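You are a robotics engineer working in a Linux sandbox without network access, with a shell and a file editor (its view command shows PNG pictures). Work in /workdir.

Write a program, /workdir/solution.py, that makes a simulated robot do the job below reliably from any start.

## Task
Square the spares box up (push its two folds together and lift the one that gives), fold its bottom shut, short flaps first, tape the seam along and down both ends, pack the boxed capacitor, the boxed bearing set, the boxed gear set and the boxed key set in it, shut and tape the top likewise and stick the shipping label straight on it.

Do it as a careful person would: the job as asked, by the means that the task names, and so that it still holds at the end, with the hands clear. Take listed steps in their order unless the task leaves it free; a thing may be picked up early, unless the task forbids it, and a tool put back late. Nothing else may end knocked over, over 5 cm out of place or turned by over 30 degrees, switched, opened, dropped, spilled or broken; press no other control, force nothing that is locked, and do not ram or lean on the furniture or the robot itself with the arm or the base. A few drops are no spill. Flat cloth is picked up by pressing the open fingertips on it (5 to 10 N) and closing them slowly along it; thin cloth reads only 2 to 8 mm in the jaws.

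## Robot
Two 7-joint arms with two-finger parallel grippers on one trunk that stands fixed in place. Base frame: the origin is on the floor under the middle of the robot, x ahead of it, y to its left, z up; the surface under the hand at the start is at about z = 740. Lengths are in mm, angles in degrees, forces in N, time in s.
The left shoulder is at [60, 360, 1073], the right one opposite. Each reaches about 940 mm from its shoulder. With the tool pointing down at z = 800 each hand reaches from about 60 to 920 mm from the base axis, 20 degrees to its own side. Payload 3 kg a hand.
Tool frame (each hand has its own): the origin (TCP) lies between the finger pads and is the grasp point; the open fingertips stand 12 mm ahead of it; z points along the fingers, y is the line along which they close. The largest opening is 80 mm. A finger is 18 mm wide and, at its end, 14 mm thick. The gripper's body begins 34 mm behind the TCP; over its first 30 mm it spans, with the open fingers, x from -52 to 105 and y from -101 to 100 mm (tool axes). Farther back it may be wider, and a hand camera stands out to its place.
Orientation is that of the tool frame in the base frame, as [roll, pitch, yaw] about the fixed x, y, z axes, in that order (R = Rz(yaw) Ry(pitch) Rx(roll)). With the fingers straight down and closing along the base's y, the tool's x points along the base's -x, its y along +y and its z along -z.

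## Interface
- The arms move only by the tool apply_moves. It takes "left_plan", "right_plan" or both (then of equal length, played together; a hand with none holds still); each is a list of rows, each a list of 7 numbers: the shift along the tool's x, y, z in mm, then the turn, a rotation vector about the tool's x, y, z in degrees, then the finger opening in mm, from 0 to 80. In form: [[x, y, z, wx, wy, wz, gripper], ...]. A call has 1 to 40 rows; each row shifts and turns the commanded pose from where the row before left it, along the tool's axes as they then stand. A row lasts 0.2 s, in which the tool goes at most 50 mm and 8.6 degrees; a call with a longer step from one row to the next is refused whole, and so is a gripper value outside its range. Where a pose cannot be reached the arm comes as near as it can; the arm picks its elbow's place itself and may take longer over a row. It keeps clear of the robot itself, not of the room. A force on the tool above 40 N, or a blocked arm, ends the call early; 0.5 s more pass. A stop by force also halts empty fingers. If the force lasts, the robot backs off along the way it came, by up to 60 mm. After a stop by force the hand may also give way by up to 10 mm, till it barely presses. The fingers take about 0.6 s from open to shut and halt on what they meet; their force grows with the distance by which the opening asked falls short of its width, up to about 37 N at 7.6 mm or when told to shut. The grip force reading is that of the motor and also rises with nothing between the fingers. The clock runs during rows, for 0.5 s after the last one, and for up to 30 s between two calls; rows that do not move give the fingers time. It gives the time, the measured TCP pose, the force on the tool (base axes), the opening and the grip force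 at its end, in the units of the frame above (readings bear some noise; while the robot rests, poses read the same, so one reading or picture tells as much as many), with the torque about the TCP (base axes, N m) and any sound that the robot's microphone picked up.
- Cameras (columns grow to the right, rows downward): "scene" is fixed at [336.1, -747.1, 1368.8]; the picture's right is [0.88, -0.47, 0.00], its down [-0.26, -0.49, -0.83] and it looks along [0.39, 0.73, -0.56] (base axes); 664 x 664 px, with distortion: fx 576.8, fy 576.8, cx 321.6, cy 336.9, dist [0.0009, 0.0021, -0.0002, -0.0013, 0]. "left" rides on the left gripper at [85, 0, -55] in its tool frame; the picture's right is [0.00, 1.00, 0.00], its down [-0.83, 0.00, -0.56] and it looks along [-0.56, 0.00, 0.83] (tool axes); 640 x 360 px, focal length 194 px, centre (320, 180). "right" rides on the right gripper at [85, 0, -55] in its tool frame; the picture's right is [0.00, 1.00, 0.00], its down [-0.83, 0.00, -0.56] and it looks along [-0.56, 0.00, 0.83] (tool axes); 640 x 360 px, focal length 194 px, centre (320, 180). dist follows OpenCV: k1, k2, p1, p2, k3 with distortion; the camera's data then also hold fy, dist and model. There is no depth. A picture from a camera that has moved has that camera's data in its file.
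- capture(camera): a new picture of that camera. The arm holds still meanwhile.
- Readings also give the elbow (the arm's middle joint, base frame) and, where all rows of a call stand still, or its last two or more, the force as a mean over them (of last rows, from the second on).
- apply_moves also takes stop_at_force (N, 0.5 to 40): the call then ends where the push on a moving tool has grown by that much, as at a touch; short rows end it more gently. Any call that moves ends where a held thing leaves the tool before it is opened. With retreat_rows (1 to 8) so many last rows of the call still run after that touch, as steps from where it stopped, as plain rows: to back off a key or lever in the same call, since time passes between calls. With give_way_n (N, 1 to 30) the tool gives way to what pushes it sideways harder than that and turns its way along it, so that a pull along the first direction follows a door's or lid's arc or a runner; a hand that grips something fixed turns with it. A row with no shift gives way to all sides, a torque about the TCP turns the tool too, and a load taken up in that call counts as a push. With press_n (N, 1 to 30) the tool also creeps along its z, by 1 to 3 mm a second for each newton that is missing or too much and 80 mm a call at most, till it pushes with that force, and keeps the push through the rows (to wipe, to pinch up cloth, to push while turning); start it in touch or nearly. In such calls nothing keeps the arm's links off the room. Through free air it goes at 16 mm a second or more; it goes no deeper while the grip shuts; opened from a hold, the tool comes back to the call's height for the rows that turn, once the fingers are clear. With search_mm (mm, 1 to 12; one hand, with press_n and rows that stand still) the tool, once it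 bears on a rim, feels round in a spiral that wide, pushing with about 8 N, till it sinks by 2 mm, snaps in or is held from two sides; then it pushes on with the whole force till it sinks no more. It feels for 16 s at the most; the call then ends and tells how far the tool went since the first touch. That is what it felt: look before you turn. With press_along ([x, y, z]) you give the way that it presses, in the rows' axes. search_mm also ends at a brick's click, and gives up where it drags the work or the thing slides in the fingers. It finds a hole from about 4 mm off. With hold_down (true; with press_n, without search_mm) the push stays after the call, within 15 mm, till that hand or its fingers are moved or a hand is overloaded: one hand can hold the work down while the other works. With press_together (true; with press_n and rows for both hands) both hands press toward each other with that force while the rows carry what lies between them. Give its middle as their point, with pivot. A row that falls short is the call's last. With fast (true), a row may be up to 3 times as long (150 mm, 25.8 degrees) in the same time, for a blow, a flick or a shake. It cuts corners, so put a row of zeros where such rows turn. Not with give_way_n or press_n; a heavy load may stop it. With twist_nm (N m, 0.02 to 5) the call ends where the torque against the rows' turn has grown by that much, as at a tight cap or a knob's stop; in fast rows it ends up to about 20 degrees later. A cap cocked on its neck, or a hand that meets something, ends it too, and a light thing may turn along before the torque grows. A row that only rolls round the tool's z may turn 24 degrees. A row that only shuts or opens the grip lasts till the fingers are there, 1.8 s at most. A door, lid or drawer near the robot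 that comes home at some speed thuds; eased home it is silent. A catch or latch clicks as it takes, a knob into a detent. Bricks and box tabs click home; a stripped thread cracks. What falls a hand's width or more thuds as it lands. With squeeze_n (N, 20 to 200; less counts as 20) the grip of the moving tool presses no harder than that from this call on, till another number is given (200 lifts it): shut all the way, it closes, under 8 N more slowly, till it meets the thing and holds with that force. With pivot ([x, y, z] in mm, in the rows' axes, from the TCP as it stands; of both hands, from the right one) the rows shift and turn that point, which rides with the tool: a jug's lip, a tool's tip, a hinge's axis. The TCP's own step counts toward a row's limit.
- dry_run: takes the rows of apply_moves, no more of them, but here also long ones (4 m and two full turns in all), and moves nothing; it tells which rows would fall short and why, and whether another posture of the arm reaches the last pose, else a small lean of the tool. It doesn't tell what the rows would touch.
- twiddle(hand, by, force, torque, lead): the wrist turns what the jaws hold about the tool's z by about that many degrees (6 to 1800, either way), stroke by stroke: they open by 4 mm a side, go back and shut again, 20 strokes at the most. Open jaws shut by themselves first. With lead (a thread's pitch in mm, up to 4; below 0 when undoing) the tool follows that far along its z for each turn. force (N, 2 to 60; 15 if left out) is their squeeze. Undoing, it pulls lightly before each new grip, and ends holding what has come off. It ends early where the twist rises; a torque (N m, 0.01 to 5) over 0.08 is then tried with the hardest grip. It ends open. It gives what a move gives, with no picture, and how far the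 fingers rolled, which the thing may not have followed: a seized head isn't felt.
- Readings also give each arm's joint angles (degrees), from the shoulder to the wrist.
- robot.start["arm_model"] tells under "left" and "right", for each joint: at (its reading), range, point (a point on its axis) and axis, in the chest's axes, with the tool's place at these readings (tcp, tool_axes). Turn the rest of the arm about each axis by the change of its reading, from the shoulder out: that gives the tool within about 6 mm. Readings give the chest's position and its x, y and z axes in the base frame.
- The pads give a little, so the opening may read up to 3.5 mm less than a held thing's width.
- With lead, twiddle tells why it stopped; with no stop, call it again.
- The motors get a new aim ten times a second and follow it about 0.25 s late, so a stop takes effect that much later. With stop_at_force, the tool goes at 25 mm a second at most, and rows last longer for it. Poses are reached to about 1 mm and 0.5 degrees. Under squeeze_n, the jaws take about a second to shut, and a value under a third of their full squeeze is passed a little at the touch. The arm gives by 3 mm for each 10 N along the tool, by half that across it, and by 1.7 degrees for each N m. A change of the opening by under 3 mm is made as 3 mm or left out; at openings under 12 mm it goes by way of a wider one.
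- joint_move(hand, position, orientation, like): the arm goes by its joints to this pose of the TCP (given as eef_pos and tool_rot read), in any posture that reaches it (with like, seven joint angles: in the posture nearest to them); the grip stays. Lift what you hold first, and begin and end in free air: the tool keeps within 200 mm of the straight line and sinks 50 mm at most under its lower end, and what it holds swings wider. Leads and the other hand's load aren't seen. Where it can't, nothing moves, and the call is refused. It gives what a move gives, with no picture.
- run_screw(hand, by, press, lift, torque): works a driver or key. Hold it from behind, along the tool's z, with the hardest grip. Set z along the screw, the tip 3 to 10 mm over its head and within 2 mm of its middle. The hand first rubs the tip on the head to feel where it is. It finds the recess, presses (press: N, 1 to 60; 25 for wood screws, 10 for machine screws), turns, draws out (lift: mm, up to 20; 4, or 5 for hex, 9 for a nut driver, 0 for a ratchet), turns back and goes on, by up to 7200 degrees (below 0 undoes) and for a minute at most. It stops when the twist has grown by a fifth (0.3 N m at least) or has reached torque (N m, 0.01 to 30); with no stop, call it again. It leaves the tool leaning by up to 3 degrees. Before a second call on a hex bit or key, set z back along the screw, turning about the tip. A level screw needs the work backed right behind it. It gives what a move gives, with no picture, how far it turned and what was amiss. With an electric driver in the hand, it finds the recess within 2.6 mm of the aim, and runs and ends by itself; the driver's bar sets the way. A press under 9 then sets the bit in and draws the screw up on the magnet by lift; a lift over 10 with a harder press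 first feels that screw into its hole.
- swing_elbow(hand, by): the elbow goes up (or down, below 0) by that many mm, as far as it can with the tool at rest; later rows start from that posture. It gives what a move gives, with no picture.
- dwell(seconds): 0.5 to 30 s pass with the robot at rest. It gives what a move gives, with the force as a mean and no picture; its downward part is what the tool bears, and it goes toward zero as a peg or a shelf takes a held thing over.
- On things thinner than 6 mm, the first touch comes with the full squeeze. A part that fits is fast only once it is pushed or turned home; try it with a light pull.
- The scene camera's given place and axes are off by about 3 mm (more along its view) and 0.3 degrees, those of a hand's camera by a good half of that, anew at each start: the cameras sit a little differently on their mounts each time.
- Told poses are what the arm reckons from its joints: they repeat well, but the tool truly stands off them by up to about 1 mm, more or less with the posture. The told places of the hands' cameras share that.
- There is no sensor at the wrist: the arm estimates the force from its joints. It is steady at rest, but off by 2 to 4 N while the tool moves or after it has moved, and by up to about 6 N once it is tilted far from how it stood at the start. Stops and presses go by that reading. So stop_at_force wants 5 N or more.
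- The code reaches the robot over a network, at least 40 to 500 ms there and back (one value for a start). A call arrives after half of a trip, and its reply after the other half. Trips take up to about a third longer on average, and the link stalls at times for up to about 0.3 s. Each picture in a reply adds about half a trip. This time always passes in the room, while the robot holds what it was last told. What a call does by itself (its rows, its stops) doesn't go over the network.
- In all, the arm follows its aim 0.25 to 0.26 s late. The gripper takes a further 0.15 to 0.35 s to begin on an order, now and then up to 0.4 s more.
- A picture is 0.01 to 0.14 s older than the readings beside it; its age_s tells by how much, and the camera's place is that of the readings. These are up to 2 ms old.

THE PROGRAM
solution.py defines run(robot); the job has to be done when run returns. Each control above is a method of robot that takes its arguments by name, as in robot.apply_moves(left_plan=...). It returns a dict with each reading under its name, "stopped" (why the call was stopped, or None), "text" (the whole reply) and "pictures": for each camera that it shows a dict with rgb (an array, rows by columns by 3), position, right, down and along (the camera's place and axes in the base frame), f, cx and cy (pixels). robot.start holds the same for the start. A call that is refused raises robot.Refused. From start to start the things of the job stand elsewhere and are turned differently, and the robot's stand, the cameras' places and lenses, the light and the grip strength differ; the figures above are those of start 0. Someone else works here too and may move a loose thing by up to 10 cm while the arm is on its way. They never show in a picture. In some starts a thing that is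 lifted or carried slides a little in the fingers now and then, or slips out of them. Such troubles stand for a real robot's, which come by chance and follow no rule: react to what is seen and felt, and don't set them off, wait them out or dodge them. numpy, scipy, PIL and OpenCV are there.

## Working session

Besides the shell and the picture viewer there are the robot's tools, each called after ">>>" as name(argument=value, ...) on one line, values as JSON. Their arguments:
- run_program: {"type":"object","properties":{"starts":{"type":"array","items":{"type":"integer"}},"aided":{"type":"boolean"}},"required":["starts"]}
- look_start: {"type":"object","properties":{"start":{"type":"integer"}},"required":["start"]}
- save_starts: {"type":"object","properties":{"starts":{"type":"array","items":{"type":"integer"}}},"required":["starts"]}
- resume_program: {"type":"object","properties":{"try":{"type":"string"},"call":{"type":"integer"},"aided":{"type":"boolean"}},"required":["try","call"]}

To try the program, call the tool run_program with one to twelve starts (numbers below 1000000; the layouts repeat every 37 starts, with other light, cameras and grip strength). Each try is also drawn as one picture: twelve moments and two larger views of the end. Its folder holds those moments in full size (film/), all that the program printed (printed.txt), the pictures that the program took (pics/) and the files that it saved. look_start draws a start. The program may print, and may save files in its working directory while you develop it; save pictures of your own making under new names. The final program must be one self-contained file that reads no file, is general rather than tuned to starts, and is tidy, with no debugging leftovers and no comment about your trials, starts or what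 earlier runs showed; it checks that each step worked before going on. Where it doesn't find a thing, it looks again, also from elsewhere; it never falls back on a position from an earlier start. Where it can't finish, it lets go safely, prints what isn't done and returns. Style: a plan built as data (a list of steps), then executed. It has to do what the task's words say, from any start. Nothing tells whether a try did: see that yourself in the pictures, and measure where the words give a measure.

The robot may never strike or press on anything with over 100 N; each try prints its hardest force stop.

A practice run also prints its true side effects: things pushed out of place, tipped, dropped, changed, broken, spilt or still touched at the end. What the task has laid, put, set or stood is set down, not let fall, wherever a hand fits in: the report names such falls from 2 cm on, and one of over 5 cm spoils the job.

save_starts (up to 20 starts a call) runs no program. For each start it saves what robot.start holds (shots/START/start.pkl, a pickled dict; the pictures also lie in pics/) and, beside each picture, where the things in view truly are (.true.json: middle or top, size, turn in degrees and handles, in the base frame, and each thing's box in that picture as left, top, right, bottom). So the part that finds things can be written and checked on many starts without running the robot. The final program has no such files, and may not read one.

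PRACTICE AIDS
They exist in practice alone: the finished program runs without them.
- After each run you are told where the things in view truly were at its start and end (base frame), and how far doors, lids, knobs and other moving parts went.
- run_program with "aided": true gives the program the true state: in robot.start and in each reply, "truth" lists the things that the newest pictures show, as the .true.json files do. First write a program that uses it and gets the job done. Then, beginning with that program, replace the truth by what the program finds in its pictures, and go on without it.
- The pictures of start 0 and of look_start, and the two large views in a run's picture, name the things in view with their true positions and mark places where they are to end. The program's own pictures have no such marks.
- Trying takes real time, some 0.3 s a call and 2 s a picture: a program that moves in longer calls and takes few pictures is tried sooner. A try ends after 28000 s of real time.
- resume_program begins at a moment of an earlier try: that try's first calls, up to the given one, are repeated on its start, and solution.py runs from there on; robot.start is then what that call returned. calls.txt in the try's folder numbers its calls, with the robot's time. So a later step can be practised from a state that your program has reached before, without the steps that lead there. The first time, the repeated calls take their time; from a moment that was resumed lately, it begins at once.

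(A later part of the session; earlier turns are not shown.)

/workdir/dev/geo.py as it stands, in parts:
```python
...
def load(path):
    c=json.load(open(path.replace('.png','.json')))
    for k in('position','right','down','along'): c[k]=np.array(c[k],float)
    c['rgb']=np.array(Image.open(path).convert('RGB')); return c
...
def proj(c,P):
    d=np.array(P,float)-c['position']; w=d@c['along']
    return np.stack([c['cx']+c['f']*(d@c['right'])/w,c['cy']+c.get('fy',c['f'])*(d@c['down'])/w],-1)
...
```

View /workdir/v/a.png

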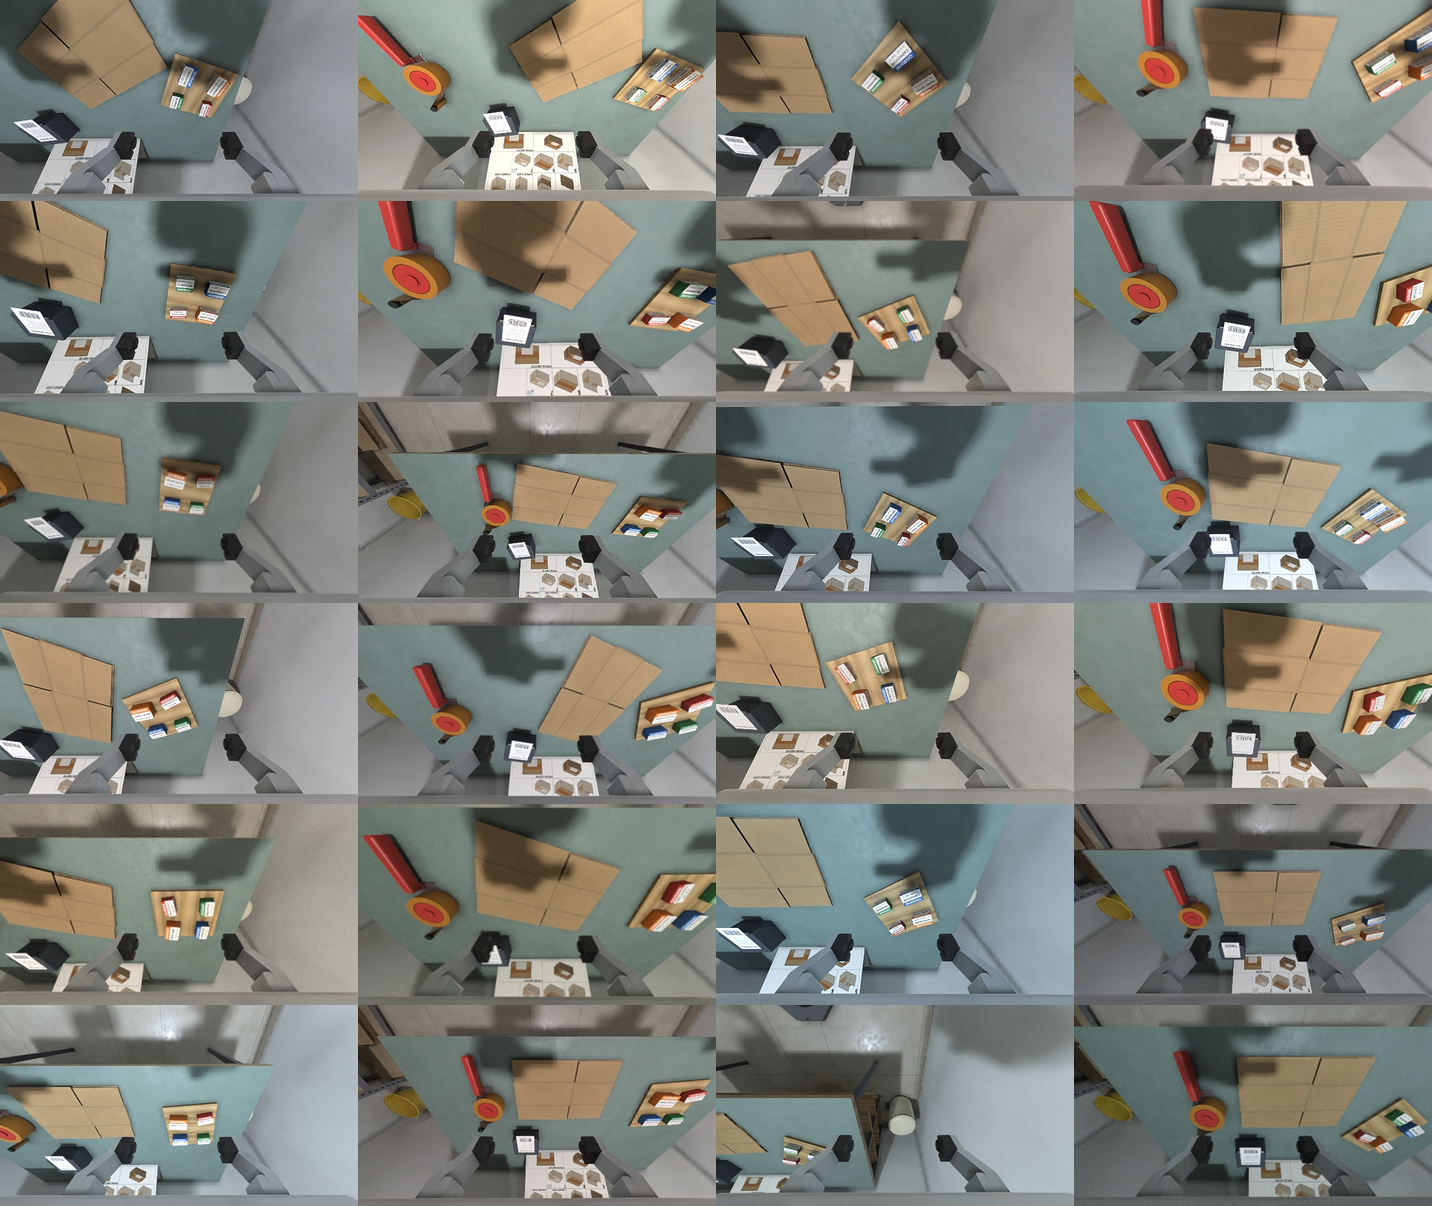

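```bash
cd /workdir; cat > dev/data.py <<'E'
import sys,json,glob; sys.path.insert(0,'/workdir/dev')
from geo import *
def truth(s):
    T={}
    for f in glob.glob(f'/workdir/shots/{s}/pics/*.true.json'):
        for t in json.load(open(f))['things']: T[t['name']]=t
    return T
def frame(t):
    a=np.radians(t['yaw']); return np.array(t['centre'],float),np.array([np.cos(a),np.sin(a),0]),np.array([-np.sin(a),np.cos(a),0])
E
python3 - <<'E'
import sys; sys.path.insert(0,'dev')
from data import *
import matplotlib
E
python3 - <<'E'
import sys; sys.path.insert(0,'/workdir/dev')
from data import *
np.set_printoptions(precision=2)
Z=np.array([0,0,1.]); rng=np.random.default_rng(0); S={}
for s in range(37):
    T=truth(s)
    for cam in('left','right'):
        c=load(f'shots/{s}/pics/000_{cam}.png'); im=cv2.GaussianBlur(c['rgb'].astype(np.float32),(0,0),.7)+4
        F=np.dstack([np.log(im[...,0]/im[...,1]),np.log(im[...,2]/im[...,1]),np.log(im.mean(2))])
        def samp(P):
            uv=proj(c,np.array(P)); k=(uv[:,0]>2)&(uv[:,0]<637)&(uv[:,1]>2)&(uv[:,1]<225); uv=uv[k].round().astype(int); return F[uv[:,1],uv[:,0]]
        tb=samp(np.c_[rng.uniform(560,900,3000),rng.uniform(-600,420,3000),np.full(3000,740)])
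        tb=tb[(tb[:,0]-tb[:,1]<.05)&(tb[:,0]<-.06)]; ref=np.r_[np.median(tb[:,:2],0),np.percentile(tb[:,2],75)]
        S.setdefault('ref',[]).append(ref[None]); add=lambda n,v:S.setdefault(n,[]).append(v-ref)
        add('table',tb); add('strip',F[350:358,200:440].reshape(-1,3)[::20]); add('finger',F[300:310,185:195].reshape(-1,3)[::5])
        def rect(n,t,a,b,z,k=60):
            o,u,v=frame(t); add(n,samp(o+np.outer(rng.uniform(*a,k),u)+np.outer(rng.uniform(*b,k),v)+Z*(z-o[2])))
        if 'spares box' in T: rect('card',T['spares box'],(-90,240),(-110,110),750,200)
        if 'picking board' in T: rect('wood',T['picking board'],(-90,90),(-6,6),752)
        if 'red tape gun' in T:
            g=T['red tape gun']; rect('handle',g,(-130,-40),(-23,-13),785); rect('hub',g,(20,52),(-5,25),798); rect('roll',g,(26,46),(50,56),797)
        if 'shipping label' in T: rect('label',T['shipping label'],(-30,30),(-50,50),815); rect('feeder',T['shipping label'],(45,55),(0,50),815)
        for n in('capacitor','bearing set','gear set','key set'):
            t=T.get('boxed '+n)
            if not t: continue
            o,u,v=frame(t); L,W,H=t['size']
            for ax,h,ot,h2 in((u,L,v,W),(v,W,u,L)):
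                sg=np.sign((c['position']-o)@ax); f=o+sg*ax*h/2; d=c['position']-f
                if sg*d@ax/np.linalg.norm(d)>.45: add(n,samp(f+np.outer(rng.uniform(-.3,.3,20)*h2,ot)+np.outer(rng.uniform(-.2,.2,20)*H,Z)))
for n,v in S.items():
    v=np.vstack(v); print('%-12s'%n,len(v),*[np.percentile(v[:,i],[2,16,50,84,98]) for i in range(3)])
E
```

```text
ref          74 [-0.2  -0.18 -0.13 -0.1  -0.09] [-0.09 -0.05 -0.03 -0.    0.04] [4.81 4.87 4.94 5.05 5.14]
table        77534 [-0.03 -0.01  0.    0.01  0.05] [-0.05 -0.01  0.    0.01  0.12] [-1.09 -0.2  -0.04  0.01  0.07]
strip        7104 [0.11 0.12 0.13 0.14 0.16] [-0.01  0.01  0.02  0.03  0.04] [-0.28 -0.17 -0.07  0.05  0.17]
finger       1480 [0.08 0.09 0.1  0.11 0.12] [-0.    0.02  0.04  0.05  0.05] [-0.51 -0.32 -0.2  -0.1  -0.01]
card         12391 [0.29 0.3  0.31 0.33 0.35] [-0.31 -0.27 -0.25 -0.24 -0.23] [-0.76 -0.22  0.02  0.07  0.12]
wood         2107 [0.02 0.22 0.28 0.3  0.36] [-0.34 -0.28 -0.26 -0.09  0.19] [-0.58  0.08  0.15  0.26  0.55]
label        450 [0.1  0.11 0.14 0.15 0.17] [-0.    0.02  0.04  0.06  0.06] [0.1  0.31 0.5  0.58 0.64]
feeder       197 [-0.    0.01  0.05  0.07  0.09] [0.03 0.07 0.11 0.14 0.15] [-0.56 -0.54 -0.5  -0.4  -0.14]
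bearing set  1113 [-0.55 -0.48 -0.41  0.09  0.21] [-0.54 -0.49 -0.43 -0.13 -0.07] [-1.29 -1.12 -0.98 -0.39 -0.16]
key set      1048 [0.2  0.35 1.08 1.17 1.24] [-0.39 -0.16 -0.1  -0.05  0.01] [-1.22 -0.97 -0.83 -0.31  0.29]
capacitor    1128 [-0.4  -0.34 -0.26  0.12  0.23] [-0.13  0.04  0.42  0.46  0.5 ] [-1.48 -0.96 -0.79 -0.42 -0.12]
gear set     1118 [0.19 0.27 0.77 0.8  0.83] [-0.92 -0.85 -0.76 -0.11 -0.05] [-0.92 -0.74 -0.62 -0.28 -0.03]
handle       599 [0.76 1.09 1.17 1.2  1.24] [-0.13 -0.07 -0.05 -0.03  0.02] [-0.94 -0.37 -0.28 -0.22  0.01]
hub          661 [1.14 1.18 1.21 1.24 1.42] [-0.1  -0.08 -0.06 -0.05 -0.03] [-0.78 -0.45 -0.33 -0.3  -0.27]
roll         782 [0.49 0.51 0.53 0.56 0.83] [-0.86 -0.8  -0.75 -0.64 -0.48] [-0.84 -0.36 -0.18 -0.15 -0.12]Traceback (most recent call last):
  File "<stdin>", line 3, in <module>
ModuleNotFoundError: No module named 'matplotlib'
```

```bash
mkdir -p /workdir/src; cd /workdir
cat > src/10_head.py <<'E'
"""Set up a folding box, pack four boxed parts in it, tape it shut and label it.

The job is the list PLAN at the end of this file. Every step looks before it acts, checks its
result and is tried again if the check fails. Lengths are in mm, angles in degrees.
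"""
import re
from dataclasses import dataclass, replace

import cv2
import numpy as np
from scipy.spatial.transform import Rotation

X, Y, Z = np.eye(3)
HANDS = ("left", "right")
SIDE = {"left": 1, "right": -1}
TABLE = 740.0
TIP = 12.0                      # the fingertips stand this far ahead of the TCP

# The box: half sizes to the inner faces, and heights above the middle of its walls.
HALF_LONG, HALF_WIDE, CARD = 110.0, 75.0, 3.5
LONG_HINGE, SHORT_HINGE, FLAP = 50.5, 47.0, 77.0
LID = 52.5                      # outer face of shut flaps
REACH_OF_FLAPS = LONG_HINGE + FLAP

# The tape gun, lying on its side: along it from its middle, and to its left.
GUN_GRIP, GUN_ROLLER, GUN_HUB = (-36.0, -18.0), (142.0, -52.0), (36.0, 9.0)
GUN_HANDLE_WIDTH, GUN_GRIP_HEIGHT, ROLLER = 22.0, 28.0, 12.5

LABEL_LONG, LABEL_WIDE, LABEL_HEIGHT = 114.0, 76.0, 75.0
BOARD_SIZE = (200.0, 220.0, 12.0)

# Colours as log(red / green) and log(blue / green), with the grey of the hand at zero.
COLOUR = {
    "grey": (0.0, 0.0), "table": (-0.13, -0.02), "card": (0.17, -0.27), "tape": (0.42, -0.78),
    "red": (1.0, -0.1), "blue": (-0.42, 0.41), "green": (-0.56, -0.47), "orange": (0.65, -0.82),
}


@dataclass(frozen=True)
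class Part:
    """A boxed part, and the quarter of the box's floor that it goes to."""
    name: str
    colour: str
    size: tuple
    along: int
    across: int


PARTS = (
    Part("capacitor", "blue", (62, 42, 30), 1, 1),
    Part("bearing set", "green", (52, 40, 28), 1, -1),
    Part("gear set", "orange", (66, 48, 34), -1, 1),
    Part("key set", "red", (58, 36, 26), -1, -1),
)


class Trouble(Exception):
    """A step did not go as it should."""


# ---------------------------------------------------------------------------- geometry

def sin(degrees):
    return np.sin(np.radians(degrees))


def cos(degrees):
    return np.cos(np.radians(degrees))


def unit(vector):
    return vector / np.linalg.norm(vector, axis=-1, keepdims=True)


def wrap(degrees, period=360.0):
    return (degrees + period / 2) % period - period / 2


def ramp(value, low, high):
    return np.clip((value - low) / (high - low), 0.0, 1.0)


def turn(axis, degrees):
    return Rotation.from_rotvec(unit(axis) * degrees, degrees=True).as_matrix()


def steps(start, end, size):
    """Even values from start to end, at most size apart."""
    return np.linspace(start, end, int(abs(end - start) / size) + 2)


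def tool(fingers, camera):
    """Tool axes with the fingers along one direction and the camera toward the other."""
    z = unit(fingers)
    x = unit(camera - z * (camera @ z))
    return np.column_stack([x, np.cross(z, x), z])


def leaning(toward, degrees):
    """Direction of the fingers of an upright hand whose wrist leans toward one side."""
    return -Z * cos(degrees) - toward * sin(degrees)


def tips_at(point, fingers, camera, opening=None):
    """The waypoint that puts the fingertips at a point."""
    axes = tool(fingers, camera)
    return point - TIP * axes[:, 2], axes, opening


def shifted(waypoint, by=0.0, opening=None):
    return waypoint[0] + by, waypoint[1], opening


@dataclass(frozen=True)
class Frame:
    """A place on the table with a heading; u points along it and v to its left."""
    x: float
    y: float
    yaw: float

    @property
    def u(self):
        return np.array([cos(self.yaw), sin(self.yaw), 0.0])

    @property
    def v(self):
        return np.cross(Z, self.u)

    def at(self, along=0.0, across=0.0, up=0.0):
        return np.array([self.x, self.y, TABLE + up]) + self.u * along + self.v * across

    def place(self, points):
        return self.at() + np.asarray(points, float) @ np.array([self.u, self.v, Z])

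    def moved(self, along=0.0, across=0.0, by=0.0):
        x, y, _ = self.at(along, across)
        return Frame(x, y, self.yaw + by)

    def facing(self, yaw, period=180.0):
        """The same place, with the equivalent heading that is nearest to yaw."""
        return replace(self, yaw=yaw + wrap(self.yaw - yaw, period))

    def toward(self, other, share):
        a, b = np.array([self.x, self.y, self.yaw]), np.array([other.x, other.y, other.yaw])
        return Frame(*(a + (b - a) * share))

    def distance(self, other):
        return np.hypot(self.x - other.x, self.y - other.y)


E
cat > src/20_shapes.py <<'E'
# ---------------------------------------------------------------------------- shapes
# A shape is a list of convex polygons in a Frame's axes, with heights above the table.

def rectangle(length, width, height, along=0.0, across=0.0):
    corners = np.array([(-1, -1), (1, -1), (1, 1), (-1, 1)]) * (length / 2, width / 2)
    return np.column_stack([corners + (along, across), np.full(4, height)])


def disc(centre, radius, height):
    angles = np.arange(0, 360, 20)
    return np.column_stack([centre[0] + radius * cos(angles), centre[1] + radius * sin(angles),
                            np.full(len(angles), height)])


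def cuboid(length, width, low, high, along=0.0, across=0.0):
    foot, top = (rectangle(length, width, z, along, across) for z in (low, high))
    return [foot, top] + [np.array([foot[i - 1], foot[i], top[i], top[i - 1]]) for i in range(4)]


def tube(corner=90.0, upper=(0, 0), lower=(0, 0)):
    """The box about its own middle, with z along its walls' folds.

    corner is the angle between its walls; upper and lower tell how far the short and the long
    flaps at each end are folded in.
    """
    long, short = X * (2 * HALF_LONG + CARD), (X * cos(corner) + Y * sin(corner)) * (2 * HALF_WIDE + CARD)
    folds = [(a * long + b * short) / 2 for a, b in ((-1, -1), (1, -1), (1, 1), (-1, 1))]
    shape = []
    for i in range(4):
        along = unit(folds[i] - folds[i - 1])
        inward, is_long = np.cross(Z, along), i % 2
        a, b = (fold - inward * CARD / 2 for fold in (folds[i - 1] - along, folds[i] + along))
        hinge = LONG_HINGE if is_long else SHORT_HINGE
        shape.append(np.array([a - Z * hinge, b - Z * hinge, b + Z * hinge, a + Z * hinge]))
        a, b = a + along * CARD, b - along * CARD
        for end, angle in ((Z, upper[is_long]), (-Z, lower[is_long])):
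            flap = (end * cos(angle) + inward * sin(angle)) * (FLAP - 1)
            shape.append(np.array([a, b, b + flap, a + flap]) + end * hinge)
    return shape


def grounded(shape, axes=np.eye(3)):
    """A shape turned by a rotation and stood on the table."""
    shape = [polygon @ axes.T for polygon in shape]
    lowest = min(polygon[:, 2].min() for polygon in shape)
    return [polygon - Z * lowest for polygon in shape]


def lying_tube(corner):
    """The opened box on its long wall, with its bottom flaps toward -v."""
    return grounded(tube(corner), turn(X, 90))


SHUT, OPEN = (90, 90), (0, 0)
FLAT_BOX = cuboid(370, 2 * REACH_OF_FLAPS, 1, 9)
BOARD = cuboid(*BOARD_SIZE[:2], 0, BOARD_SIZE[2])
LABEL = [rectangle(LABEL_LONG, LABEL_WIDE, LABEL_HEIGHT)]
GUN_RED = cuboid(133, GUN_HANDLE_WIDTH, 14, 44, -87, GUN_GRIP[1]) + [disc(GUN_HUB, 33, 58)]


E
cat > src/30_vision.py <<'E'
# ---------------------------------------------------------------------------- seeing

def chroma(rgb):
    rgb = rgb + 4.0
    return np.log(rgb[..., [0, 2]] / rgb[..., 1:2])


def hand_grey(picture):
    """Colour cast of a hand camera, read off the hand's body at the picture's lower edge."""
    return chroma(np.median(picture["rgb"][350:358, 200:440].reshape(-1, 3), axis=0))


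class View:
    """A hand camera's picture, as maps that tell how much each pixel looks like something."""

    def __init__(self, picture, grey, opening):
        self.eye = np.array(picture["position"], float)
        self.axes = np.array([picture[key] for key in ("right", "down", "along")], float)
        self.focal, self.centre = picture["f"], np.array([picture["cx"], picture["cy"]], float)
        rgb = cv2.GaussianBlur(picture["rgb"].astype(np.float32), (0, 0), 0.6)
        self.chroma = (chroma(rgb) - grey).astype(np.float32)
        self.light = np.log(rgb.mean(axis=2) + 4.0)
        rows, columns = np.indices(self.light.shape)
        off = np.abs(columns - self.centre[0]) - 0.95 * opening
        self.hidden = (rows > 340) | ((rows > 228) & (off > -10) & (off < 45 + (rows - 228)))
        self.hidden[[0, -1]] = self.hidden[:, [0, -1]] = True

    def pixels(self, points):
        local = (points - self.eye) @ self.axes.T
        return self.centre + self.focal * local[..., :2] / np.maximum(local[..., 2:], 1.0)

    def points(self, pixels, height):
        """Where the rays through some pixels meet the level plane at a height above the table."""
        rays = (pixels - self.centre) / self.focal @ self.axes[:2] + self.axes[2]
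        return self.eye + rays * (TABLE + height - self.eye[2]) / np.minimum(rays[..., 2:], -1e-3)

    def read(self, image, points):
        """Values of a map at a table of points; NaN where they are out of sight."""
        where = self.pixels(points).astype(np.float32)
        image = np.where(self.hidden, np.nan, image).astype(np.float32)
        return cv2.remap(image, where, None, cv2.INTER_LINEAR, borderValue=np.nan)

    def like(self, colours, others):
        near, far = (np.min([np.linalg.norm(self.chroma - COLOUR[name], axis=2) for name in names], axis=0)
                     for names in (colours, others))
        return ramp(far / (near + far + 1e-6), 0.25, 0.75)

    def only(self, colour):
        return self.like([colour], [name for name in COLOUR if name != colour])

    def card(self):
        return ramp(self.chroma[..., 0] - self.chroma[..., 1], 0.06, 0.36)

    def red(self):
        return self.like(["red"], ["table", "card", "tape", "orange"])

    def bright(self):
        return self.light / 0.7


def outline(view, shape, frame, gap, spacing):
    """Pairs of points just inside and just outside a shape's outline, as a view would see it."""
    cover = np.zeros(view.light.shape, np.uint8)
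    points, normals = [], []
    for polygon in shape:
        corners = frame.place(polygon)
        cv2.fillConvexPoly(cover, np.round(view.pixels(corners).clip(-2e3, 2e3) * 16).astype(np.int32), 1, shift=4)
        for a, b in zip(corners, np.roll(corners, 1, axis=0)):
            count = max(1, round(np.linalg.norm(b - a) / spacing))
            edge = a + np.outer((np.arange(count) + 0.5) / count, b - a)
            points.append(edge)
            normals.append(unit(np.cross(b - a, edge - view.eye) + 1e-9))
    points, normals = np.vstack(points), np.vstack(normals)
    probe = normals * 2.5 * np.linalg.norm(points - view.eye, axis=1, keepdims=True) / view.focal
    ahead, behind = view.read(cover, np.stack([points + probe, points - probe]))
    keep = np.abs(ahead - behind) > 0.6
    inward = normals[keep] * np.sign(ahead - behind)[keep, None] * gap
    pairs = np.stack([points[keep] + inward, points[keep] - inward])
    return (pairs - frame.at()) @ np.array([frame.u, frame.v, Z]).T


def contrast(view, image, pairs, poses):
    """For each pose (x, y, yaw), the summed fall of a map from inner to outer points."""
    sums = []
    for chunk in np.array_split(poses, len(poses) // 4000 + 1):
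        x, y, c, s = chunk[:, :1], chunk[:, 1:2], cos(chunk[:, 2:]), sin(chunk[:, 2:])
        inner, outer = (view.read(image, np.stack(np.broadcast_arrays(
            x + c * a - s * b, y + s * a + c * b, TABLE + z), axis=-1)) for a, b, z in pairs.transpose(0, 2, 1))
        sums.append(np.nansum(np.clip(inner - outer, -1, 1), axis=1))
    return np.concatenate(sums)


def fit(evidence, shape, guess, reach=(20, 20), swing=10, coarse=6.0):
    """Find a shape by its outline, within reach of a guess and turned by swing at most.

    evidence is a list of (view, map). Returns the frame and the share of the outline that fits.
    """
    radius = max(np.hypot(*polygon[:, :2].T).max() for polygon in shape)
    spacing, pitch, quality = radius / 16, coarse, 0.0
    while True:
        angle = np.degrees(pitch / radius)
        ranges = [np.arange(-(span // size), span // size + 1) * size
                  for span, size in zip((*reach, swing), (pitch, pitch, angle))]
        poses = np.stack(np.meshgrid(*ranges), axis=-1).reshape(-1, 3) + (guess.x, guess.y, guess.yaw)
        total, count = np.zeros(len(poses)), 0
        for view, image in evidence:
            pixel = np.linalg.norm(guess.at() - view.eye) / view.focal
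            pairs = outline(view, shape, guess, max(pitch, 1.5 * pixel), spacing * (3 if pitch == coarse else 1))
            if pairs.size:
                total += contrast(view, image, pairs, poses)
                count += pairs.shape[1]
        if count < 8:
            return guess, 0.0
        guess, quality = Frame(*poses[total.argmax()]), total.max() / count
        if pitch < 0.6:
            return guess, quality
        reach, swing, pitch = (1.6 * pitch, 1.6 * pitch), 1.6 * angle, pitch / 2


def table_edge(view):
    """x of the table's front edge."""
    xs, ys = np.arange(250.0, 650.0, 2.0), view.eye[1] + np.arange(-300.0, 300.0, 10.0)
    grid = np.stack(np.broadcast_arrays(xs[:, None], ys, TABLE), axis=-1)
    seen = np.nan_to_num(view.read(view.only("table"), grid)).mean(axis=1)
    return xs[np.argmax(seen > 0.5 * seen.max())]


def slot_side(views, frame):
    """Above zero if the slots between the upper flaps of the flat box lie toward -u."""
    across = np.r_[-118:-60:4, 62:120:4]
    depth = np.zeros(2)
    for view in views:
        for i, side in enumerate((-1, 1)):
            grid = np.array([[frame.at(side * along, b, 9) for b in across] for along in range(23, 48)])
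            light = view.read(view.light, grid)
            dips = np.median(light, axis=0) - light.min(axis=0)
            depth[i] += np.nansum(dips)
    return depth[0] - depth[1]


def blobs(view, image, height, least):
    """Places and areas (mm²) of the patches of a map, largest first, at a height above the table."""
    mask = ((image > 0.6) & ~view.hidden).astype(np.uint8)
    _, _, stats, centres = cv2.connectedComponentsWithStats(mask)
    found = []
    for pixels, point in zip(stats[1:, cv2.CC_STAT_AREA], view.points(centres[1:], height)):
        area = pixels * ((point - view.eye) @ view.axes[2] / view.focal) ** 2
        if area > least and pixels > 8:
            found.append((area, point))
    return [point for _, point in sorted(found, key=lambda blob: -blob[0])]


E
cat > dev/vis.py <<'E'
import sys; sys.path.insert(0,'/workdir/dev')
import data; from data import truth,load,sheet,glob,json
exec(''.join(open(f).read() for f in sorted(glob.glob('/workdir/src/[123]*.py'))))
np.set_printoptions(precision=1,suppress=True,linewidth=200)
def draw(pic,view,items):
    im=pic['rgb'].copy()
    for shape,fr in items:
        for p in shape: cv2.polylines(im,[np.round(view.pixels(fr.place(p))*16).astype(np.int32)],True,(255,0,255),1,cv2.LINE_AA,4)
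    return im
def err(fr,x,y,yaw,per=360): return np.array([fr.x-x,fr.y-y,wrap(fr.yaw-yaw,per)])
E
cat > v/t1.py <<'E'
import sys,time; sys.path.insert(0,'/workdir/dev')
from vis import *
import pickle
out={}
for s in map(int,sys.argv[1:]):
    T=truth(s); P={c:load(f'/workdir/shots/{s}/pics/000_{c}.png') for c in HANDS}; V={c:View(P[c],hand_grey(P[c]),80) for c in HANDS}
    t0=time.time(); L=f'{s}'
    card=[(v,v.card()) for v in V.values()]
    box,q=fit(card,FLAT_BOX,Frame(630,-80,0),(170,280),90,14)
    ss=slot_side(V.values(),box)
    if ss<0: box=box.moved(by=180)
    if 'spares box' in T: c,u,v=data.frame(T['spares box']); c=c+u*75; L+=f" box {err(box,c[0],c[1],T['spares box']['yaw'])} {q:.2f} {abs(ss):.0f}"
    board,q=fit(card[:1],BOARD,Frame(670,290,0),(200,200),90,14); t=T.get('picking board'); L+=f" | board {err(board,*t['centre'][:2],t['yaw'],180) if t else ''} {q:.2f}"
    r=V['right']; gun,q=fit([(r,r.red())],GUN_RED,Frame(630,-450,0),(160,160),45,10); t=T.get('red tape gun'); L+=f" | gun {err(gun,*t['centre'][:2],t['yaw']) if t else ''} {q:.2f}"
    lab,q=fit([(v,v.bright()) for v in V.values()],LABEL,Frame(840,-290,0),(150,190),50,8); t=T.get('shipping label'); L+=f" | label {err(lab,*t['centre'][:2],t['yaw']+90) if t else ''} {q:.2f}"
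    print(L,'%.0fs'%(time.time()-t0),flush=True)
    pickle.dump({k:(f.x,f.y,f.yaw) for k,f in dict(box=box,board=board,gun=gun,label=lab).items()},open(f'/workdir/v/lay{s}.pkl','wb'))
E
export OMP_NUM_THREADS=1; python3 v/t1.py $(seq 0 18) > v/o1.txt & python3 v/t1.py $(seq 19 36) > v/o2.txt; wait; cat v/o1.txt v/o2.txt | sed 's/  */ /g'
```

```text
0 box [-0.8 -0.7 -0.8] 0.75 58 | board [-3.2 -1.1 0.6] 0.91 | gun 0.94 | label [-3. 0.5 0.9] 0.98 2s
1 box [ 0.1 -3.1 0.1] 0.73 44 | board [ 1.1 -2.2 -0.6] 0.75 | gun 0.81 | label [ 1.5 -2. 0. ] 1.00 2s
2 box [-0.4 -0.5 0. ] 0.68 60 | board [-2.4 0.2 0.1] 0.92 | gun 0.90 | label [-2. -0.5 -0.4] 1.00 1s
3 box [-0.2 -1.4 0.4] 0.75 35 | board 0.87 | gun 0.94 | label [-3.5 0.5 0.2] 0.98 2s
4 box [-1.1 -3.5 0.2] 0.78 40 | board 0.89 | gun 0.87 | label [-7. 4.5 -2.9] 1.00 2s
5 box [ 0. -4.4 0. ] 0.65 69 | board 0.86 | gun 0.85 | label [ 4. -3. 0.] 1.00 1s
6 box [ 0.8 -3.2 -0. ] 0.72 50 | board [-0.9 -5. -0.2] 0.80 | gun 0.77 | label [-6.5 -2.5 2.7] 1.00 2s
7 box [ 1.1 -0.2 -0.2] 0.71 54 | board [-0.8 2.3 -0.5] 0.77 | gun 0.79 | label [-3.5 -1. 0.1] 1.00 1s
8 box [-0.5 -0.7 -0.3] 0.80 37 | board [-1.8 -0.9 -0.2] 0.85 | gun 0.89 | label [0.5 1.5 0.4] 1.00 1s
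9 box [-0.4 -1.9 -0.1] 0.71 52 | board 0.74 | gun 0.86 | label [-2.5 0.5 -1.6] 0.90 1s
10 box [ 0.7 -3.4 -0.3] 0.77 17 | board 0.73 | gun [-1.1 -0.6 2.4] 0.92 | label [ 7. -2.5 -1.5] 1.00 1s
11 box [ 0.7 -0.1 -0.3] 0.73 49 | board [-11.8 12.1 -89.8] 0.56 | gun [-0.1 -0.8 -0. ] 0.76 | label [-2. -0.5 -0.5] 0.96 2s
12 box [-0.4 -2.1 0.5] 0.75 55 | board 0.89 | gun 0.93 | label [-3. 5. -9.2] 1.00 2s
13 box [-3.5 -4.9 0.6] 0.66 37 | board 0.81 | gun [-1.6 0.2 1.1] 0.84 | label [-1. -2.5 1.7] 0.95 1s
14 box [ 1.1 -3.9 -0.4] 0.69 68 | board 0.86 | gun 0.78 | label [-0.5 0. -0.4] 1.00 1s
15 box [-0.3 0. -0.1] 0.77 43 | board [-121.3 -262.2 46.8] 0.49 | gun 0.83 | label [ 52. -152. 14.] 0.00 1s
16 box [ 0. -2.5 0.1] 0.72 37 | board [-3.4 1. 0.2] 0.86 | gun 0.80 | label [-3.5 5.5 3.6] 0.98 2s
17 box [ 2.9 -2.3 0.5] 0.76 38 | board 0.49 | gun 0.84 | label [ 8. -4. 0.4] 1.00 2s
18 box [ 0.2 -0.3 0.1] 0.64 65 | board [ 0.6 0. -0.3] 0.83 | gun [-3.5 3.8 0.8] 0.87 | label [-1.5 -1. -0.9] 0.99 1s
19 box [ 0.6 -2.9 0.2] 0.72 67 | board [ 1.7 -1.9 -0.2] 0.87 | gun 0.90 | label [ 4.5 -3.5 -1.3] 1.00 1s
20 | board 0.61 | gun 0.78 | label [-1.5 1.5 0. ] 1.00 1s
21 box [-1.3 -3.9 0.9] 0.65 84 | board [ 0. -1.7 0.4] 0.73 | gun [-4.9 -1.8 -0.8] 0.76 | label [-1. -1.5 -0.4] 0.97 1s
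22 box [-0.5 -4.3 -0. ] 0.71 42 | board [-2.6 -1.5 -0.3] 0.77 | gun 0.89 | label [ 0.5 1. -5.9] 1.00 1s
23 box [-1. -1.3 -0.6] 0.77 43 | board [ -5.4 16.8 -90. ] 0.93 | gun [-5.2 4.9 1.5] 0.89 | label [-5. -1. -0.1] 1.00 1s
24 box [ 1.6 -0.7 0.7] 0.71 67 | board 0.46 | gun [-0.1 7.9 5.1] 0.77 | label [0. 2. 1.4] 1.00 1s
25 box [-0.6 -1.7 -0. ] 0.70 31 | board [-1.4 -1.1 -0.5] 0.86 | gun 0.84 | label [ 2.5 -1.5 0.1] 1.00 1s
26 box [-1.4 -3.6 0.5] 0.74 53 | board 0.83 | gun [-0.1 0.1 1.1] 0.83 | label [ 2.5 -0.5 -0. ] 0.98 1s
27 box [ 0.2 -3.6 0.1] 0.78 66 | board [-2.1 0.2 0.1] 0.93 | gun 0.80 | label [-4.5 -0.5 -0.8] 1.00 1s
28 | board 0.39 | gun 0.89 | label [-3.5 -1. -0.1] 0.96 2s
29 box [-1.4 -1.9 0.4] 0.66 46 | board 0.85 | gun 0.84 | label [-1.5 3. -0.5] 0.96 1s
30 box [ 0.3 -4.7 -0.2] 0.68 29 | board [-0.1 -2.1 0.1] 0.88 | gun 0.77 | label [-8. -1. 1.8] 0.99 1s
31 box [ 1.7 -2.6 0.1] 0.74 41 | board [ 2.2 -2.7 0.4] 0.76 | gun [-1. -2.6 0.5] 0.85 | label [ 3. -1.5 -1.3] 1.00 2s
32 box [ 0.4 -2. 0.6] 0.75 43 | board 0.82 | gun 0.89 | label [ 0.5 -1.5 0.3] 1.00 2s
33 box [-1.4 -4.2 -0.1] 0.72 27 | board [-2.6 -0.8 -0.1] 0.87 | gun 0.92 | label [ 0. -3.5 0.7] 0.99 2s
34 box [-0.3 1.2 0.3] 0.77 41 | board [-0.5 2.4 -0. ] 0.90 | gun [-3.3 5.2 1.1] 0.86 | label [-0.5 1.5 -1.1] 1.00 2s
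35 box [-59.9 56.8 92.5] 0.54 0 | board 0.68 | gun [-1.6 0.6 -0.2] 0.77 | label [0. 0. 0.] 0.99 1s
36 box [-1.1 -0.3 0.9] 0.69 30 | board 0.79 | gun 0.94 | label [-6. 1.5 -0.4] 1.00 1s
```

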